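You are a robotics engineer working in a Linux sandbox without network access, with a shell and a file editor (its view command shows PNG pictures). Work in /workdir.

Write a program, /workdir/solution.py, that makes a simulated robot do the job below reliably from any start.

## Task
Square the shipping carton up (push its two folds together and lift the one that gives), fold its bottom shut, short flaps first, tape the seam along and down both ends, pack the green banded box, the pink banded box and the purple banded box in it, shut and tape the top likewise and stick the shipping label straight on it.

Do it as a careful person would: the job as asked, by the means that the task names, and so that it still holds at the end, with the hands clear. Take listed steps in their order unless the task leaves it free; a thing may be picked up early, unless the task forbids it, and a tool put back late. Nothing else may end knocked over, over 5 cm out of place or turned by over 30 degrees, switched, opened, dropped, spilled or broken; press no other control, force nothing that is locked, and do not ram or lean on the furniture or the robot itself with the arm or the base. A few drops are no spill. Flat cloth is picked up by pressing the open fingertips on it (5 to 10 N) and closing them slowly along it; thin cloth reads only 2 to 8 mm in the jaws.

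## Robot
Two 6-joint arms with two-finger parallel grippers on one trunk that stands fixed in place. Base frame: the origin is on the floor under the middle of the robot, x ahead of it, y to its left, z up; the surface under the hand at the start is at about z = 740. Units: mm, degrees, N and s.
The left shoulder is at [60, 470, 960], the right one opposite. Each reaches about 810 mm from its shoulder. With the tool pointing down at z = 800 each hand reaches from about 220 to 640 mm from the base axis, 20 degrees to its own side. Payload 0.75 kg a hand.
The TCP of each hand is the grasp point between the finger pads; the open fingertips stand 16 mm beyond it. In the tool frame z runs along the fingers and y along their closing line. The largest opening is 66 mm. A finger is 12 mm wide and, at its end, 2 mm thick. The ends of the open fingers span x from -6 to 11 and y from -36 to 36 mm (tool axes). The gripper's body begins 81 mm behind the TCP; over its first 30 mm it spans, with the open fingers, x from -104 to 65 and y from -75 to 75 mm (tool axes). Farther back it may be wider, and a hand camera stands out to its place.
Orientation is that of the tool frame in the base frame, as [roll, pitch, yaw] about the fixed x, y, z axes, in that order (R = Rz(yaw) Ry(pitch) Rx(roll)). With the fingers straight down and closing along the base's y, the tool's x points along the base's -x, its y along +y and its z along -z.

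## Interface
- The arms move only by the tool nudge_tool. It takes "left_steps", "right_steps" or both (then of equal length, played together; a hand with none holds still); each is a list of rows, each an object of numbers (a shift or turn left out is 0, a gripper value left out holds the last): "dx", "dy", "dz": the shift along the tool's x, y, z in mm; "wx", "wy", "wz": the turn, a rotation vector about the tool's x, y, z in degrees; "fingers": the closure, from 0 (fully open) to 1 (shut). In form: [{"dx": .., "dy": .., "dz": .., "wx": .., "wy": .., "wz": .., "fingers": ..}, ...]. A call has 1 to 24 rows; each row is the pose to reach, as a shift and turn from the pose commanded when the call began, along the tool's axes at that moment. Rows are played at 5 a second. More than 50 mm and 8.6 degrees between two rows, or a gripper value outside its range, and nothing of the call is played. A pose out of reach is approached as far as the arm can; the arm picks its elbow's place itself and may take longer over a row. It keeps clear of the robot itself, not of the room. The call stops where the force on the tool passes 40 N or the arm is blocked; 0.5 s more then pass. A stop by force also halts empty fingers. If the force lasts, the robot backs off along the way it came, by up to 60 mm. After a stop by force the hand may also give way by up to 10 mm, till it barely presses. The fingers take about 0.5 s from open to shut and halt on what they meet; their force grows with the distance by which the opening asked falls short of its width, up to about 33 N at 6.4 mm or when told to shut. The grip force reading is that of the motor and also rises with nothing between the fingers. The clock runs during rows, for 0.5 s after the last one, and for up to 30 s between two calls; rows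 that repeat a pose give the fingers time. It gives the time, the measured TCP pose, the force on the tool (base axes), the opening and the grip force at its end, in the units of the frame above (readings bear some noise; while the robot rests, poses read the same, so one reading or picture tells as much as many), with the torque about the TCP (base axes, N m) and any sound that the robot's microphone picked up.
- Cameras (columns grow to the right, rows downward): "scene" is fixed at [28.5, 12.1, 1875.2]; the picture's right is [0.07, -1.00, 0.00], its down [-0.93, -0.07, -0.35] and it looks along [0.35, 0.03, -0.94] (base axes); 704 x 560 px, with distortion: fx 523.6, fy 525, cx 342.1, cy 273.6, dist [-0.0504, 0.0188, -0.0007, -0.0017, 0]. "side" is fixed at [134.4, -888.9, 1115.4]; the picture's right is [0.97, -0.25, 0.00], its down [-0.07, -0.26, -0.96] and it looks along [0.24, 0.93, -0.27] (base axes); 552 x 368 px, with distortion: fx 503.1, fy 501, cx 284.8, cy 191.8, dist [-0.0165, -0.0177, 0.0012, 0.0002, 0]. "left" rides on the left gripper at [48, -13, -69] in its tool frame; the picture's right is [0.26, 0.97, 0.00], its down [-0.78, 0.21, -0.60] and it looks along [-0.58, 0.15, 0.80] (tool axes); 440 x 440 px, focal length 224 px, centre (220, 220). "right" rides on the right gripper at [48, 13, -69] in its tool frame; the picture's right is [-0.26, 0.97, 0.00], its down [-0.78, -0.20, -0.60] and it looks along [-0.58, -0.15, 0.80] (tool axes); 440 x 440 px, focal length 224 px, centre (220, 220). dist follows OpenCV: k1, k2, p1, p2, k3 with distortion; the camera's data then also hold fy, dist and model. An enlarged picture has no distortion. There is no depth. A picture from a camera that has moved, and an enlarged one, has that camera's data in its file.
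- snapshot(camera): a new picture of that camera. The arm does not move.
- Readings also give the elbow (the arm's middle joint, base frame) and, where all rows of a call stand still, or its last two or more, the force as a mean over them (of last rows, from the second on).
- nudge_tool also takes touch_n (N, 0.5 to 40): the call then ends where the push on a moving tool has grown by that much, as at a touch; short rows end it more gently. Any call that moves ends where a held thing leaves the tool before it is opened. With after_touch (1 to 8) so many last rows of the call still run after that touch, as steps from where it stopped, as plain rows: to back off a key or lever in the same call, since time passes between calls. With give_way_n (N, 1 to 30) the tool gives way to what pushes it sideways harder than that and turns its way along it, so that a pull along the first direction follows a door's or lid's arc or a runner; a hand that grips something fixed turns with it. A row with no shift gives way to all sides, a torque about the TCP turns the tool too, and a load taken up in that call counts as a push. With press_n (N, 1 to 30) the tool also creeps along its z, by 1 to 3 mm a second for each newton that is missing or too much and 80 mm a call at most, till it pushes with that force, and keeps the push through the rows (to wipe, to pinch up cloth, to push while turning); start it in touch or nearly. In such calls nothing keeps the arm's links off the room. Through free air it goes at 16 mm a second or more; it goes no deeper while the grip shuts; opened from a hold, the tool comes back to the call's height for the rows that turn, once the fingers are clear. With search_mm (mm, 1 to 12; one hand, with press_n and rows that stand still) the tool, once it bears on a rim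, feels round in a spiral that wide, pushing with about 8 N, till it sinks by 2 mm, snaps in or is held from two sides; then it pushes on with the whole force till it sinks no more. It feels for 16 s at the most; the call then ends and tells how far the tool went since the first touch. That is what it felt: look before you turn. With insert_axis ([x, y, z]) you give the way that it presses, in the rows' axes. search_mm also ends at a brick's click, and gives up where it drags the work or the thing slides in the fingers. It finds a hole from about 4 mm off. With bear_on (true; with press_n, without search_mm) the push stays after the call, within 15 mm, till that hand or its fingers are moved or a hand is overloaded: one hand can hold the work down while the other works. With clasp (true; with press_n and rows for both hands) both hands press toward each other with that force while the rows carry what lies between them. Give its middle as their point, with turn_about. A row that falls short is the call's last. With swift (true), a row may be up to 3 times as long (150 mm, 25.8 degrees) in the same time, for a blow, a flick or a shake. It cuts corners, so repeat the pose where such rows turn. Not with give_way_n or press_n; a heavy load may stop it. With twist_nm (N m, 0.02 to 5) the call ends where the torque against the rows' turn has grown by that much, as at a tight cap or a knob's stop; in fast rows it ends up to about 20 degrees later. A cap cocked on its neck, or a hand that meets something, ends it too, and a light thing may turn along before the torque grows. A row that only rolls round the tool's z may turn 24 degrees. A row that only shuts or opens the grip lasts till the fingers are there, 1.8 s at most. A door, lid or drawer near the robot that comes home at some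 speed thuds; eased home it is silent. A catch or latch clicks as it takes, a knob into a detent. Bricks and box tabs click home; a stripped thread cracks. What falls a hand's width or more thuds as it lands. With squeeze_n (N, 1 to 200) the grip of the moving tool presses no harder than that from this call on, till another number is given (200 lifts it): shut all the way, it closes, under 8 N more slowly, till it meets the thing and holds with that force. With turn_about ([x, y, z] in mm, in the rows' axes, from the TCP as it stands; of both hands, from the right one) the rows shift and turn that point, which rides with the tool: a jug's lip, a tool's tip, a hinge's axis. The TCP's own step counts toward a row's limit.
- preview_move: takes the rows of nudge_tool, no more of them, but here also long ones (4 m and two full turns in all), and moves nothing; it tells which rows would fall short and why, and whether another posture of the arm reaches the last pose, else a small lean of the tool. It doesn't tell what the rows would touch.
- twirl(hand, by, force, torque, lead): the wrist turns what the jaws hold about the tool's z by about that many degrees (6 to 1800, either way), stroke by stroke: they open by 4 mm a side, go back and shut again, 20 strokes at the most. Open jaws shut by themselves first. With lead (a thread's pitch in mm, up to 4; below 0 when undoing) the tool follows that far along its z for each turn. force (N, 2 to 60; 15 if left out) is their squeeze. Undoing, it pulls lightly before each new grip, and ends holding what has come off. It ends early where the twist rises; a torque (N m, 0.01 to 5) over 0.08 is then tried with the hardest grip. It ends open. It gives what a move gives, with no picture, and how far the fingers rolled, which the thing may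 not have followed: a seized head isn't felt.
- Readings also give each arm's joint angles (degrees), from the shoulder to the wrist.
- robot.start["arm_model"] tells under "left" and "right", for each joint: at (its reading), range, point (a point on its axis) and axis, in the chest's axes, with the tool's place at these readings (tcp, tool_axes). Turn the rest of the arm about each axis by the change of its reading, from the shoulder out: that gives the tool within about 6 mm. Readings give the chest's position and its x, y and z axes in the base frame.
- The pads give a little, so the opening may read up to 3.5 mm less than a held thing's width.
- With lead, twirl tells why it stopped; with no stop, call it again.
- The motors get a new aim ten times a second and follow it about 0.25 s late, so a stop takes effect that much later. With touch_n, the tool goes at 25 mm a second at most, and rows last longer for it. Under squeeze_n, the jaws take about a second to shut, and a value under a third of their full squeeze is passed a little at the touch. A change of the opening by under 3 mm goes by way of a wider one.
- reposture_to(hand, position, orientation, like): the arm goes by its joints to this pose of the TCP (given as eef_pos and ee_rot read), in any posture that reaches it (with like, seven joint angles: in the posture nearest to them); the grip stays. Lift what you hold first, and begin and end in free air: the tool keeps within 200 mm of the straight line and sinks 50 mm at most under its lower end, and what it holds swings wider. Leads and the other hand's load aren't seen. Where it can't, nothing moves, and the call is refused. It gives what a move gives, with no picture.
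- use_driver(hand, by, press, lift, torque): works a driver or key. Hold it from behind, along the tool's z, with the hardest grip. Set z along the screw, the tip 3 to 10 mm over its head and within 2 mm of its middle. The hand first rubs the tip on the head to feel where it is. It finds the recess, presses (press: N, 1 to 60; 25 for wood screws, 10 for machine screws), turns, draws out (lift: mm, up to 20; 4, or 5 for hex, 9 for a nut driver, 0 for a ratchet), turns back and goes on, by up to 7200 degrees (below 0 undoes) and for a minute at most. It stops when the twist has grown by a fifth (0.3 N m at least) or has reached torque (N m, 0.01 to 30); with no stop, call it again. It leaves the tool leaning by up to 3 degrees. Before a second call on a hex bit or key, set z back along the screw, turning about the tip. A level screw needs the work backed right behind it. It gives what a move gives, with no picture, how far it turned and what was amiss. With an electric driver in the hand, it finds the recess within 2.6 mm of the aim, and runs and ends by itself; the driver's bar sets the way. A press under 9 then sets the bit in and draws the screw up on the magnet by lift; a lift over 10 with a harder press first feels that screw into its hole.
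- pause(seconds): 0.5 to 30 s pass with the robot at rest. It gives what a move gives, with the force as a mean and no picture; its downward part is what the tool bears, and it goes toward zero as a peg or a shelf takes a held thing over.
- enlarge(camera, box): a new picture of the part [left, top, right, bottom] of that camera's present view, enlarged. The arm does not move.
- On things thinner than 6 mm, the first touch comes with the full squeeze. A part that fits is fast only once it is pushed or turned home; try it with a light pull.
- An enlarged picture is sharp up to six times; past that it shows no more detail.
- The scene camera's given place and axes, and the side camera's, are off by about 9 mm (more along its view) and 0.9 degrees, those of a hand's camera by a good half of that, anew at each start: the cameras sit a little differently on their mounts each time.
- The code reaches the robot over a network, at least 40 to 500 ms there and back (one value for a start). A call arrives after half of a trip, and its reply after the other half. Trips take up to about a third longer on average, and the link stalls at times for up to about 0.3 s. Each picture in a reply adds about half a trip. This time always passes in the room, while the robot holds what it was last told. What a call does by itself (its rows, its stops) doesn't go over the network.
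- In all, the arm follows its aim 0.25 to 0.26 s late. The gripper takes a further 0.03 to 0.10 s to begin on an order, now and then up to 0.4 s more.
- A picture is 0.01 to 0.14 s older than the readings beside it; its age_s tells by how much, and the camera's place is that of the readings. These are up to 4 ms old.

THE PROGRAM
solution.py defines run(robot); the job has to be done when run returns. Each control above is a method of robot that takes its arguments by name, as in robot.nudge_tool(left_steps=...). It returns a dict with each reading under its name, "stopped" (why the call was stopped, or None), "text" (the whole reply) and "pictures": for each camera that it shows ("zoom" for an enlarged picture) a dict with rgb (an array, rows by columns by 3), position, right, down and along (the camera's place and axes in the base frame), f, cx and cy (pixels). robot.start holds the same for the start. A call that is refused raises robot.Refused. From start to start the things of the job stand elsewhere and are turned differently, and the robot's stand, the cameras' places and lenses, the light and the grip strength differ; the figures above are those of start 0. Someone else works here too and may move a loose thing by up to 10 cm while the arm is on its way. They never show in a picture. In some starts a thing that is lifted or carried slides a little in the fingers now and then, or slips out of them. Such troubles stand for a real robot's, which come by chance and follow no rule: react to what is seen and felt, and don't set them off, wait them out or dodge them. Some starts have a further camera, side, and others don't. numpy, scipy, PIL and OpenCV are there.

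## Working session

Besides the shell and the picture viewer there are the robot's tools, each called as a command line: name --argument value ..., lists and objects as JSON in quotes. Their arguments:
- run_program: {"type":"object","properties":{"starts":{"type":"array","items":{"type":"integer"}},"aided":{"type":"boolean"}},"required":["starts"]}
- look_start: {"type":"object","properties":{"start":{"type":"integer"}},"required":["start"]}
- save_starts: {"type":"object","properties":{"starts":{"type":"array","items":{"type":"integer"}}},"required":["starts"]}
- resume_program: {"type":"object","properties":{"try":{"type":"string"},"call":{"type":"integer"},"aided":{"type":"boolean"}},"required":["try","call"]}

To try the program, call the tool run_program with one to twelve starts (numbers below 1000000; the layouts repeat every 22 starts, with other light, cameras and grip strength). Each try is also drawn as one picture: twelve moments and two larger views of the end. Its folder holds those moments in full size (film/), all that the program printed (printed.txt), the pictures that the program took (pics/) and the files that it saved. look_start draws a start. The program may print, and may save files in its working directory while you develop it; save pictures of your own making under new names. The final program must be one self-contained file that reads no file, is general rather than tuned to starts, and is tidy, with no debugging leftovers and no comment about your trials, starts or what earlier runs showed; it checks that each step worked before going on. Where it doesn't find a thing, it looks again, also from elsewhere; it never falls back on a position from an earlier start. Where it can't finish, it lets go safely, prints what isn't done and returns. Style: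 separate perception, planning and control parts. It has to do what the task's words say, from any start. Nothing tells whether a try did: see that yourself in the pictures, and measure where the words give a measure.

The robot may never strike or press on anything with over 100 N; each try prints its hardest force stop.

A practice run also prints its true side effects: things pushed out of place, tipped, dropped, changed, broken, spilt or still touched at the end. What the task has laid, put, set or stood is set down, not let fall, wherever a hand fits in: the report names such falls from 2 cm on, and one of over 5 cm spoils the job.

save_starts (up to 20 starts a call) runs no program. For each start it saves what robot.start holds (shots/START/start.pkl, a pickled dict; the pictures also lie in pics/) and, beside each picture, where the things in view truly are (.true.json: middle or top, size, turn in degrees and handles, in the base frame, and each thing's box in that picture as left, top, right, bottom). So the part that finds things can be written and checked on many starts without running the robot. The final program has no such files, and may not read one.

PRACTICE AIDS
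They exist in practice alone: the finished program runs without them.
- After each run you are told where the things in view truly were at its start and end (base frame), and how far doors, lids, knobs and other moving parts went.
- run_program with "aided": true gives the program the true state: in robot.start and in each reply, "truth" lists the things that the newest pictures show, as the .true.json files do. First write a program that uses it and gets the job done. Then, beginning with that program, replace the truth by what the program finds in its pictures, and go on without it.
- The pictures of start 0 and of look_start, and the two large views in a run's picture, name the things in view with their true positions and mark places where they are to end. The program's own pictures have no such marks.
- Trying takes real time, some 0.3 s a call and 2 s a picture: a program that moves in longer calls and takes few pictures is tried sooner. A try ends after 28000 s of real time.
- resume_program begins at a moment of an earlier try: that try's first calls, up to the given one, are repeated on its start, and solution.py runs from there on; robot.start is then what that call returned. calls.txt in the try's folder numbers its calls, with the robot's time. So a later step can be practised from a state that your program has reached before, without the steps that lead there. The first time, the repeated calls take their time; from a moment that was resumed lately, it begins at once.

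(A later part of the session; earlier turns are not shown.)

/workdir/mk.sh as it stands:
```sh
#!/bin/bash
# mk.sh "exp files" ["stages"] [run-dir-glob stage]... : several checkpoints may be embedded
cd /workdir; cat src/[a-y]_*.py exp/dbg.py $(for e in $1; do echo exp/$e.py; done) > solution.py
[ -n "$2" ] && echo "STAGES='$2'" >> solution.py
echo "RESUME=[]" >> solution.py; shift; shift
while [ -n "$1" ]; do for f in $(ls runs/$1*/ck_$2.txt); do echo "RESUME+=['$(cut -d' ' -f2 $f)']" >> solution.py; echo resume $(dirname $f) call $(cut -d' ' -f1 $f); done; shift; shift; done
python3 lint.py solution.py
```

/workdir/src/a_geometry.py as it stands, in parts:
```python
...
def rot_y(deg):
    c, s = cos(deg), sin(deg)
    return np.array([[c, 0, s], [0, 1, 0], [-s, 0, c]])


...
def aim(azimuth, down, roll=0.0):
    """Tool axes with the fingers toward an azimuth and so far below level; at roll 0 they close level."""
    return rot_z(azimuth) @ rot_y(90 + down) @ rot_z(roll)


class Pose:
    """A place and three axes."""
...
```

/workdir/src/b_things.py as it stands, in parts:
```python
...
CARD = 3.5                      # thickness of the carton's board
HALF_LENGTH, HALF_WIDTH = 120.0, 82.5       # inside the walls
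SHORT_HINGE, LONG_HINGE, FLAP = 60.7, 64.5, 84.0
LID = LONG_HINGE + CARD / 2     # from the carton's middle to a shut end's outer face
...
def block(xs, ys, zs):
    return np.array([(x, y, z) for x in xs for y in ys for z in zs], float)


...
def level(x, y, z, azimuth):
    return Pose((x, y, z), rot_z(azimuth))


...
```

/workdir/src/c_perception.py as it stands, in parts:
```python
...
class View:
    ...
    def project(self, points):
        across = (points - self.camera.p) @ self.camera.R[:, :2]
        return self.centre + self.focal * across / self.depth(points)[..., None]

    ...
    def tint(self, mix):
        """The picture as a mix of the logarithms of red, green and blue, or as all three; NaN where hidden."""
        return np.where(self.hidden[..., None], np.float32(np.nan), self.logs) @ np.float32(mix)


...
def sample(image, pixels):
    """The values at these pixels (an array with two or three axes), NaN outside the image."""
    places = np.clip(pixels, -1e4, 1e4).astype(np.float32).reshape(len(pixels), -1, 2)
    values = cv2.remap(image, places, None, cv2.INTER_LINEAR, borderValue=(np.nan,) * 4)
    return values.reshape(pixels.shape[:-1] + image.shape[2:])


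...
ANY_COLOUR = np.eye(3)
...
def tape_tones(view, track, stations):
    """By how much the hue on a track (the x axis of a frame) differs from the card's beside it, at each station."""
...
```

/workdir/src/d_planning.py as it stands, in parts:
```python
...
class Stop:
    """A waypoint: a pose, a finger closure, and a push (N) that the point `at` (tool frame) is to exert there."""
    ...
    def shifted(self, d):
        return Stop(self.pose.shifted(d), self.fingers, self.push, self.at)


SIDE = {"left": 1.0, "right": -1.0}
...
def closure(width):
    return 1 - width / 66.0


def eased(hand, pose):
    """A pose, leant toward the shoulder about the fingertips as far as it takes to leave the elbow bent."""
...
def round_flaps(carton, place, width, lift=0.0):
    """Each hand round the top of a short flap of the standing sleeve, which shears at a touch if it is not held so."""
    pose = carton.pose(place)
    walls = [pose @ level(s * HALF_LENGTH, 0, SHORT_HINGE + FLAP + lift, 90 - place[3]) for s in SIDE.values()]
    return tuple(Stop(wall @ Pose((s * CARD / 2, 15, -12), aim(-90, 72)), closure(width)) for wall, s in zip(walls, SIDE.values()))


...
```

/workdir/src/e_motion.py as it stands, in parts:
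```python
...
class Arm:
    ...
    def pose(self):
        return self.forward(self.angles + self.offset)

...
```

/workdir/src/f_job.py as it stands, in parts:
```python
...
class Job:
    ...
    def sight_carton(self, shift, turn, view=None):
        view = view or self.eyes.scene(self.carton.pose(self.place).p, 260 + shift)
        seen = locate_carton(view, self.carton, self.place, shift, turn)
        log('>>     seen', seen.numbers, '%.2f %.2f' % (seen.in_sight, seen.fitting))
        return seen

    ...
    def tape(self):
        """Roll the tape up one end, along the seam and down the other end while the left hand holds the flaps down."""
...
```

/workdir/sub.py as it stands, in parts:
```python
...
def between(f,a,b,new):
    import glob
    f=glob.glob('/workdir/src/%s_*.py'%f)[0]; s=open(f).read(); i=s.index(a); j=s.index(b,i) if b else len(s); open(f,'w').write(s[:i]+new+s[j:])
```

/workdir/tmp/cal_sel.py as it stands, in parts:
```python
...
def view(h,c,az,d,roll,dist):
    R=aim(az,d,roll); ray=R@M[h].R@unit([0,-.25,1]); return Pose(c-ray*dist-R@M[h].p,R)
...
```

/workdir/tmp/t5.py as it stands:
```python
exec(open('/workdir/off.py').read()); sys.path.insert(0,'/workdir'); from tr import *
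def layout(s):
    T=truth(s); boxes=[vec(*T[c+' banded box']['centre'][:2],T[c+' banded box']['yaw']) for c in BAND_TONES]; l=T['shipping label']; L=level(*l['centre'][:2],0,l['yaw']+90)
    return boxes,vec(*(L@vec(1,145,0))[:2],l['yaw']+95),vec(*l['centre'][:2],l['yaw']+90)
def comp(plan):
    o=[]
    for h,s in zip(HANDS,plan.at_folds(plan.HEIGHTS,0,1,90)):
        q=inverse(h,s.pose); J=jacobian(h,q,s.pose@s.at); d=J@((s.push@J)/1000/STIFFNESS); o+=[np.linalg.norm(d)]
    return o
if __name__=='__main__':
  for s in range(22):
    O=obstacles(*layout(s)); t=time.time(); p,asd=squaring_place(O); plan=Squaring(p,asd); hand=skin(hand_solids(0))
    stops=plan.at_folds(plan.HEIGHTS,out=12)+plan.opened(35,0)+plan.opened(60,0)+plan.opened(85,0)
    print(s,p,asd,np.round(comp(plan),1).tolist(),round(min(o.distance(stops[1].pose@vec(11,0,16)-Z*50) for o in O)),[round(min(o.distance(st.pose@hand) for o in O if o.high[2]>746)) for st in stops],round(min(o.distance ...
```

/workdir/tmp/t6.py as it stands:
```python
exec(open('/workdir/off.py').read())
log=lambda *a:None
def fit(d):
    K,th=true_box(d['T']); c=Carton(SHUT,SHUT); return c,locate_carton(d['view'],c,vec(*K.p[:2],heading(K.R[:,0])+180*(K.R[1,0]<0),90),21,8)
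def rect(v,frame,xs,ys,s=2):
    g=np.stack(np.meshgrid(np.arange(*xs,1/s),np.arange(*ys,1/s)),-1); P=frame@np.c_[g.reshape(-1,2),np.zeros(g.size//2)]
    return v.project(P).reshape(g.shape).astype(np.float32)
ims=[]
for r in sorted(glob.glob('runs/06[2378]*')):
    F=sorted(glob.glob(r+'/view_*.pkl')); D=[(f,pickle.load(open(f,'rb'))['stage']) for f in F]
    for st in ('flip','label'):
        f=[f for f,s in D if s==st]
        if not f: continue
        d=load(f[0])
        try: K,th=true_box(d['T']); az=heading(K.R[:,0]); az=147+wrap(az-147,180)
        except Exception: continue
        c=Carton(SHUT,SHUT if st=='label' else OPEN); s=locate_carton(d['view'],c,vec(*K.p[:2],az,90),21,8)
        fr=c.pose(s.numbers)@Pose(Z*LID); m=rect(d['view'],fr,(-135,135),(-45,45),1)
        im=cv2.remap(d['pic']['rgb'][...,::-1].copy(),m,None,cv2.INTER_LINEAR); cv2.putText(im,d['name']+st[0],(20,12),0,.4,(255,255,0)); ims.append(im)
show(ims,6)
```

```bash
cd /workdir && cat tmp/t10.py; cat dry.py; cat sm.sh
```

```text
exec(open('/workdir/tmp/t6.py').read().split('ims=[]')[0])
V=[]
for r in sorted(glob.glob('runs/06[2378]*')):
    F=sorted(glob.glob(r+'/view_*.pkl')); D=[(f,pickle.load(open(f,'rb'))['stage']) for f in F]
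    for st in ('flip','label'):
        f=[f for f,s in D if s==st]
        if not f: continue
        d=load(f[0])
        try: K,th=true_box(d['T']); az=147+wrap(heading(K.R[:,0])-147,180)
        except Exception: continue
        c=Carton(SHUT,SHUT if st=='label' else OPEN); s=locate_carton(d['view'],c,vec(*K.p[:2],az,90),21,8)
        V+=[(round(float(t),3),d['name'],k) for k,t in enumerate(tape_tones(d['view'],c.pose(s.numbers).shifted(Z*LID),range(-110,111,20)))]
print(sorted(V)[:6])
# offline reach / clearance check of the whole job for the 22 layouts:  [N=stages] [KICK=stage] python3 dry.py [layouts] 
exec(open('/workdir/tmp/t5.py').read().split("if __name__")[0])
from scipy.spatial import cKDTree
log=lambda *a:None
def dense(solids,n=3):
    o=[]
    for s in solids:
        for t in np.linspace(0,.5,n): o.append((s[:,None]*t+s[None]*(1-t)).reshape(-1,3))
    return np.unique(np.vstack(o).round(),axis=0)
HS={}
def hand_pts(w):
    w=round(w/6)*6
    if w not in HS: HS[w]=dense(hand_solids(w),2)
    return HS[w]
def boxdist(P,c):
    o=c[0]; A=np.array([c[4]-o,c[2]-o,c[1]-o]); L=np.linalg.norm(A,axis=1); l=(P-o)@(A/L[:,None]).T; b=np.maximum(-l,l-L)
    return (np.linalg.norm(np.maximum(b,0),axis=1)+np.minimum(b.max(1),0)).min()
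class Fake:
    Refused=Exception
    def __init__(s,st): s.start=st
locate_held_label=lambda *a:Sighting(np.zeros(4),1,1)
bare_on_lid=bare_on_end=lambda *a:False
locate=lambda v,m,g,*a:Sighting(g,1,1)
def dry(s,todo,kick=None):
    st=start(s); T=truth(s); T2={k.replace('shipping ','').replace('carton ',''):v for k,v in T.items()}; K,_=true_box(T2); b,g,l=layout(s)
    if 'red tape gun' in T: g=vec(*T['red tape gun']['centre'][:2],T['red tape gun']['yaw'])
    job=Job(Fake(st)); m=job.motion; job.place=vec(*K.p[:2],heading(K.R[:,0]),2); job.things=dict(zip(BAND_TONES,b),gun=g,label=l)
    job.squaring_spot,job.aside=squaring_place(obstacles(job.things))
    worst={}
    def note(k,v,lim):
        k=(NOW[0],k)
        if v<lim and v<worst.get(k,(1e9,))[0]: worst[k]=(v,line())
    def frames():
        f=sys._getframe()
        while f:
            if f.f_locals.get('self') is job: yield f
            f=f.f_back
    def line():
        for f in frames():
            if f.f_code.co_name not in('rest','close_on','home_in','roll'): return f.f_code.co_name+': '+SRC[f.f_lineno-1].strip()[:60]
        return ''
    def play(rows,free):
        plans={h:m.arms[h].commands(r,free) for h,r in rows.items()}; m.sounds+=['rip']*4
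        fn={f.f_code.co_name for f in frames()}
        things=dict(job.things,label=l)
        for c in BAND_TONES:
            if c==NOW[0] and (job.held_box or 'take_box' in fn or 'lower_box' in fn): things.pop(c,None)
        O=obstacles(things); n=2*(len(things)-2); names=['box']*(n//2)+['boxboard']*(n//2)+['gun']*5+['board','plate']
        if job.gun_grip is not None or fn&{'take_gun','put_gun_back'}: O,names=O[:n]+O[-2:],names[:n]+names[-2:]
        C=job.carton.model(job.place) if free and 'stick_label' not in fn else []
        for k in range(len(next(iter(rows.values())))):
            for h in rows:
                a=m.arms[h]; q=plans[h][k][0]; a.angles=q.copy(); a.goal_angles=q; a.aim=rows[h][k]; a.way=plans[h][k][1]
                if a.aim.fingers is not None: a.width=66*(1-a.aim.fingers)
                note(h[0]+' margin',joint_margin(q),5); note(h[0]+' q5',abs(q[4]),13); note(h[0]+' slack',606-np.linalg.norm(arm_points(h,q)[1]-SHOULDER[h]),20)
            P={h:m.arms[h].pose@hand_pts(m.arms[h].width) for h in HANDS}
            F={}
            for h in HANDS:
                e,w,R=arm_points(h,m.arms[h].angles); F[h]=np.vstack([np.linspace(e,w,8),np.linspace(w,w+90*R[:,2],3)])
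            note('hands',cKDTree(P['left']).query(P['right'])[0].min(),12)
            note('arms',min(cKDTree(np.vstack([P[h],F[h]])).query(F[o])[0].min() for h,o in(HANDS,HANDS[::-1])),65)
            for h in rows:
                Q=P[h]
                if h=='right' and job.gun_grip is not None:
                    G=m.right.pose@job.gun_grip.inverse(); Gp=G@np.vstack([dense(GUN_SOLIDS[:1],2),GUN_SOLIDS[1],drum(ROLLER,13,(4,54))]); Q=np.vstack([Q,Gp]) if free else Q
                    note('gun-left',cKDTree(P['left']).query(Gp)[0].min(),10); note('gun-plate',ROBOT_PLATE.distance(Gp),8)
                if job.held_box and h=='left' and free: Q=np.vstack([Q,m.left.pose@job.held_box[1].inverse()@dense([block((-73,73),(-28,28),(0,108))],3)])
                for nm,o in zip(names,O): note(h[0]+' '+nm,min(o.distance(Q),o.distance(F[h])-35),5 if o.high[2]>746 else 0)
                if len(C): note(h[0]+' carton',min(min(boxdist(Q,c),boxdist(F[h],c)-35) for c in C),6)
                note(h[0]+' wall',620-Q[:,1].max(),0); note(h[0]+' table',Q[:,2].min()-TABLE,-1)
        return True
    m.play=play; m.settle=lambda *a:None; m.wait=lambda s:None; m.reply=dict(m.reply)
    def grip(h,f):
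        a=m.arms[h]; a.width=66*(1-f)
        if f==1 and 'seal' in NOW[0]: a.width=22
        if f==1 and NOW[0] in SLOTS: a.width=54
        return a.width
    m.grip=grip
    def sight(*a):
        if job.place[3]>80: job.place[3]=90
        return Sighting(job.place,1,1)
    job.sight_carton=sight; job.eyes.hand=job.eyes.scene=lambda *a:None; job.check_box=lambda:True; globals()["confirm_carton"]=sight
    globals()['locate_thing']=lambda v,n,*a:Sighting(job.things[n],1,1)
    for k in DRY: setattr(job,k,partial(DRY[k],job))
    def raise_fold(plan,w): m.together([plan.at_folds(w,9),plan.at_folds(w,0),plan.at_folds(w,0,12,70)],step=10,free=False); return 'open'
    job.raise_fold=raise_fold; NOW[0]='start'; m.travel(0,**REST); m.travel(0,**TUCKED); m.travel(0,**REST); S=stages(job)
    for f in todo:
        NOW[0]=f
        if kick and kick[0]==f:
            new=job.place+kick[1]; rim=np.vstack(job.carton.model(new))*[1,1,0]+[0,0,741]; rim=dense([x*[1,1,0]+[0,0,741] for x in job.carton.model(new)],2)
            if min(o.distance(rim) for o in obstacles(job.things))<0: return {}
            job.place=new; worst.clear()
        try: S[f]()
        except Trouble as e: worst[(f,'TROUBLE '+str(e)[:26])]=(0,str(e)[26:]+' '+[t.name+':'+SRC[t.lineno-1].strip()[:50] for t in __import__('traceback').extract_tb(e.__traceback__) if t.name in Job.__dict__ and t.name not in('close_on','roll')][-1]); break
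        if kick and kick[0]==f: break
    return worst
DRY={}
SRC=''.join(open(f).read() for f in sorted(glob.glob('/workdir/src/[a-y]_*.py'))).split('\n')
def one(s):
    k=os.environ.get('KICK'); kick=None
    if k: a=s*137.5; kick=(k,vec(100*cos(a),100*sin(a),0,0))
    return dry(s%22,ALL.split()[2:-1][:int(os.environ.get('N',99))],kick)
if __name__=='__main__':
    import multiprocessing as mp
    L=[int(a) for a in sys.argv[1:]] or range(22); A={}
    for s,w in zip(L,mp.Pool(2).map(one,L,1)):
        for k,v in w.items(): A.setdefault(k,[]).append((round(v[0]),s,v[1]))
    order=['start']+ALL.split()
    for k in sorted(A,key=lambda k:(order.index(k[0]),k[1])): v=sorted(A[k]); print(*k,'n%d'%len(v),' '.join('%d@%d'%x[:2] for x in v[:4]),'|',v[0][2])
#!/bin/bash
# sm.sh run-glob : compact summary
for d in runs/$1; do echo "-- $d"; grep ">>" $d/log.txt | sed 's/^>> *//; s/np.float64//g; s/\(\.[0-9][0-9]\)[0-9]\{3,\}/\1/g; s/  */ /g; s/\[ /[/g' | awk '/^====/{st=$2; next} /TROUBLE|SETBACK|!!|NOTE|^label|^packed|rise .*(18|20) /{printf "%s: %s\n", st, substr($0,1,110)}' | grep -v "${2:-XXXX}"; done
```

```bash
cd /workdir && cat > tmp/ed70.py <<'EOF'
from sub import sub, between
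between('c_perception', 'def tape_tones(view, track, stations):', 'def locate_held_label', '''def tape_tones(view, track, stations):
    """By how much the hue on a track (the x axis of a frame) differs from the card's beside it; NaN where unseen."""
    logs, patch = view.tint(ANY_COLOUR), block(range(-4, 5, 2), (-2, 0, 2), (0,))

    def hues(y):
        seen = sample(logs, view.project(track @ (block(stations, (y,), (0,))[:, None] + patch))).mean(axis=1)
        return seen - seen.mean(axis=1, keepdims=True)
    steps = [hues(side * 14) - hues(side * 34) for side in (1, -1)]
    log('>> tones', (np.linalg.norm(np.mean(steps, axis=0), axis=1) * 1000).round())
    return np.linalg.norm(np.mean(steps, axis=0), axis=1)


def bare_on_lid(view, pose):
    """Whether a stretch of the seam is seen to lack tape."""
    return (tape_tones(view, pose.shifted(Z * LID), range(-110, 111, 20)) < 0.027).any()


def bare_on_end(view, pose, side):
    """Whether the tape is seen not to run unbroken down this end."""
    return (tape_tones(view, pose @ Pose(X * side * (HALF_LENGTH + CARD), rot_y(-90)), (18, 36, 55)) < 0.07).any()


''')
EOF
cat sub.py; PYTHONPATH=. python3 tmp/ed70.py; grep -n "def locate_held_label" -B3 src/c_perception.py; OMP_NUM_THREADS=1 python3 tmp/t10.py | tail -1
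```

```text
def sub(f,a,b,n=1):
    f='/workdir/src/'+[x for x in __import__('os').listdir('/workdir/src') if x.startswith(f)][0] if len(f)==1 else f
    s=open(f).read(); assert s.count(a)>=1,(f,a); assert n==0 or s.count(a)==1,('many',a); open(f,'w').write(s.replace(a,b))

def between(f,a,b,new):
    import glob
    f=glob.glob('/workdir/src/%s_*.py'%f)[0]; s=open(f).read(); i=s.index(a); j=s.index(b,i) if b else len(s); open(f,'w').write(s[:i]+new+s[j:])
256-    return (tape_tones(view, pose @ Pose(X * side * (HALF_LENGTH + CARD), rot_y(-90)), (18, 36, 55)) < 0.07).any()
257-
258-
259:def locate_held_label(view, frame):
[(0.028, '068_60#464', 11), (0.043, '062_42#200', 6), (0.045, '067_52#213', 11), (0.045, '068_59#502', 6), (0.046, '062_54#199', 6), (0.046, '067_56#203', 7)]Traceback (most recent call last):
  File "/workdir/tmp/ed70.py", line 2, in <module>
    between('c_perception', 'def tape_tones(view, track, stations):', 'def locate_held_label', '''def tape_tones(view, track, stations):
    ~~~~~~~^^^^^^^^^^^^^^^^^^^^^^^^^^^^^^^^^^^^^^^^^^^^^^^^^^^^^^^^^^^^^^^^^^^^^^^^^^^^^^^^^^^^^^^^^^^^^^^^^^^^^^^^^^^^^^^^^^^^^^^^^^^^^
        """By how much the hue on a track (the x axis of a frame) differs from the card's beside it; NaN where unseen."""
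        ^^^^^^^^^^^^^^^^^^^^^^^^^^^^^^^^^^^^^^^^^^^^^^^^^^^^^^^^^^^^^^^^^^^^^^^^^^^^^^^^^^^^^^^^^^^^^^^^^^^^^^^^^^^^^^^^^
    ...<19 lines>...
    
    
    ''')
    ^^^^
  File "/workdir/sub.py", line 7, in between
    f=glob.glob('/workdir/src/%s_*.py'%f)[0]; s=open(f).read(); i=s.index(a); j=s.index(b,i) if b else len(s); open(f,'w').write(s[:i]+new+s[j:])
      ~~~~~~~~~~~~~~~~~~~~~~~~~~~~~~~~~~~^^^
IndexError: list index out of range
```

```bash
cd /workdir && OMP_NUM_THREADS=1 KICK=bottom python3 dry.py 2>&1 | cut -c1-220
```

```text
bottom TROUBLE the right arm cannot reach n4 0@3 0@11 0@16 0@19 |  [ 414.  -22. 1081.] shift_sleeve:self.close_on(lambda _: [round_flaps(carton, self.
bottom l carton n14 5@0 5@1 5@5 5@6 | crease_longs: motion.together([shifted(clear, along * 150 + Z * 30, along 
bottom l slack n1 17@18 | shift_sleeve: self.close_on(lambda _: [round_flaps(carton, self.place, 46,
bottom r carton n14 5@0 5@1 5@5 5@6 | crease_longs: motion.together([shifted(clear, along * 150 + Z * 30, along 
bottom r slack n3 2@8 10@6 13@21 | shift_sleeve: self.close_on(lambda _: [round_flaps(carton, self.place, 46,
```

```bash
cd /workdir && sed -i "s/between('c_perception'/between('c'/" tmp/ed70.py && cat >> tmp/ed70.py <<'EOF'
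between('d', 'def round_flaps(', 'class Turn:', '''def round_flaps(carton, place, width, lift=0.0):
    """Each hand round the top of a short flap of the standing sleeve, which shears at a touch if it is not held so."""
    pose, R, stops = carton.pose(place), aim(-90, np.interp(place[0], (420, 470), (72, 62))), []
    for hand, s in SIDE.items():
        wall = pose @ level(s * HALF_LENGTH, 0, SHORT_HINGE + FLAP + lift, 90 - place[3])
        grip = wall @ Pose((s * CARD / 2, 15, -12), R)
        stops.append(Stop(eased(hand, grip) if lift > 40 else grip, closure(width)))
    return tuple(stops)


''')
sub('f', '''    def sight_carton(self, shift, turn, view=None):''', '''    def sight_carton(self, shift, turn, view=None):''')
EOF
PYTHONPATH=. python3 tmp/ed70.py; OMP_NUM_THREADS=1 python3 tmp/t10.py | tail -1;  OMP_NUM_THREADS=1 KICK=bottom python3 dry.py 2>&1 | cut -c1-220
```

```text
[(0.016, '068_60#464', 11), (0.04, '067_52#213', 11), (0.043, '062_42#200', 6), (0.043, '068_62#449', 11), (0.044, '062_54#199', 6), (0.044, '067_56#203', 7)]
bottom l carton n18 5@0 5@1 5@3 5@5 | crease_longs: motion.together([shifted(clear, along * 150 + Z * 30, along 
bottom r carton n18 5@0 5@1 5@3 5@5 | crease_longs: motion.together([shifted(clear, along * 150 + Z * 30, along 
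bottom r slack n2 15@11 17@3 | shift_sleeve: motion.together([round_flaps(carton, place, 0, 5) for place 
```

```bash
cd /workdir && OMP_NUM_THREADS=1 python3 dry.py 2>&1 | grep -i trouble; ./mk.sh ""
```

```text
(no output)
```

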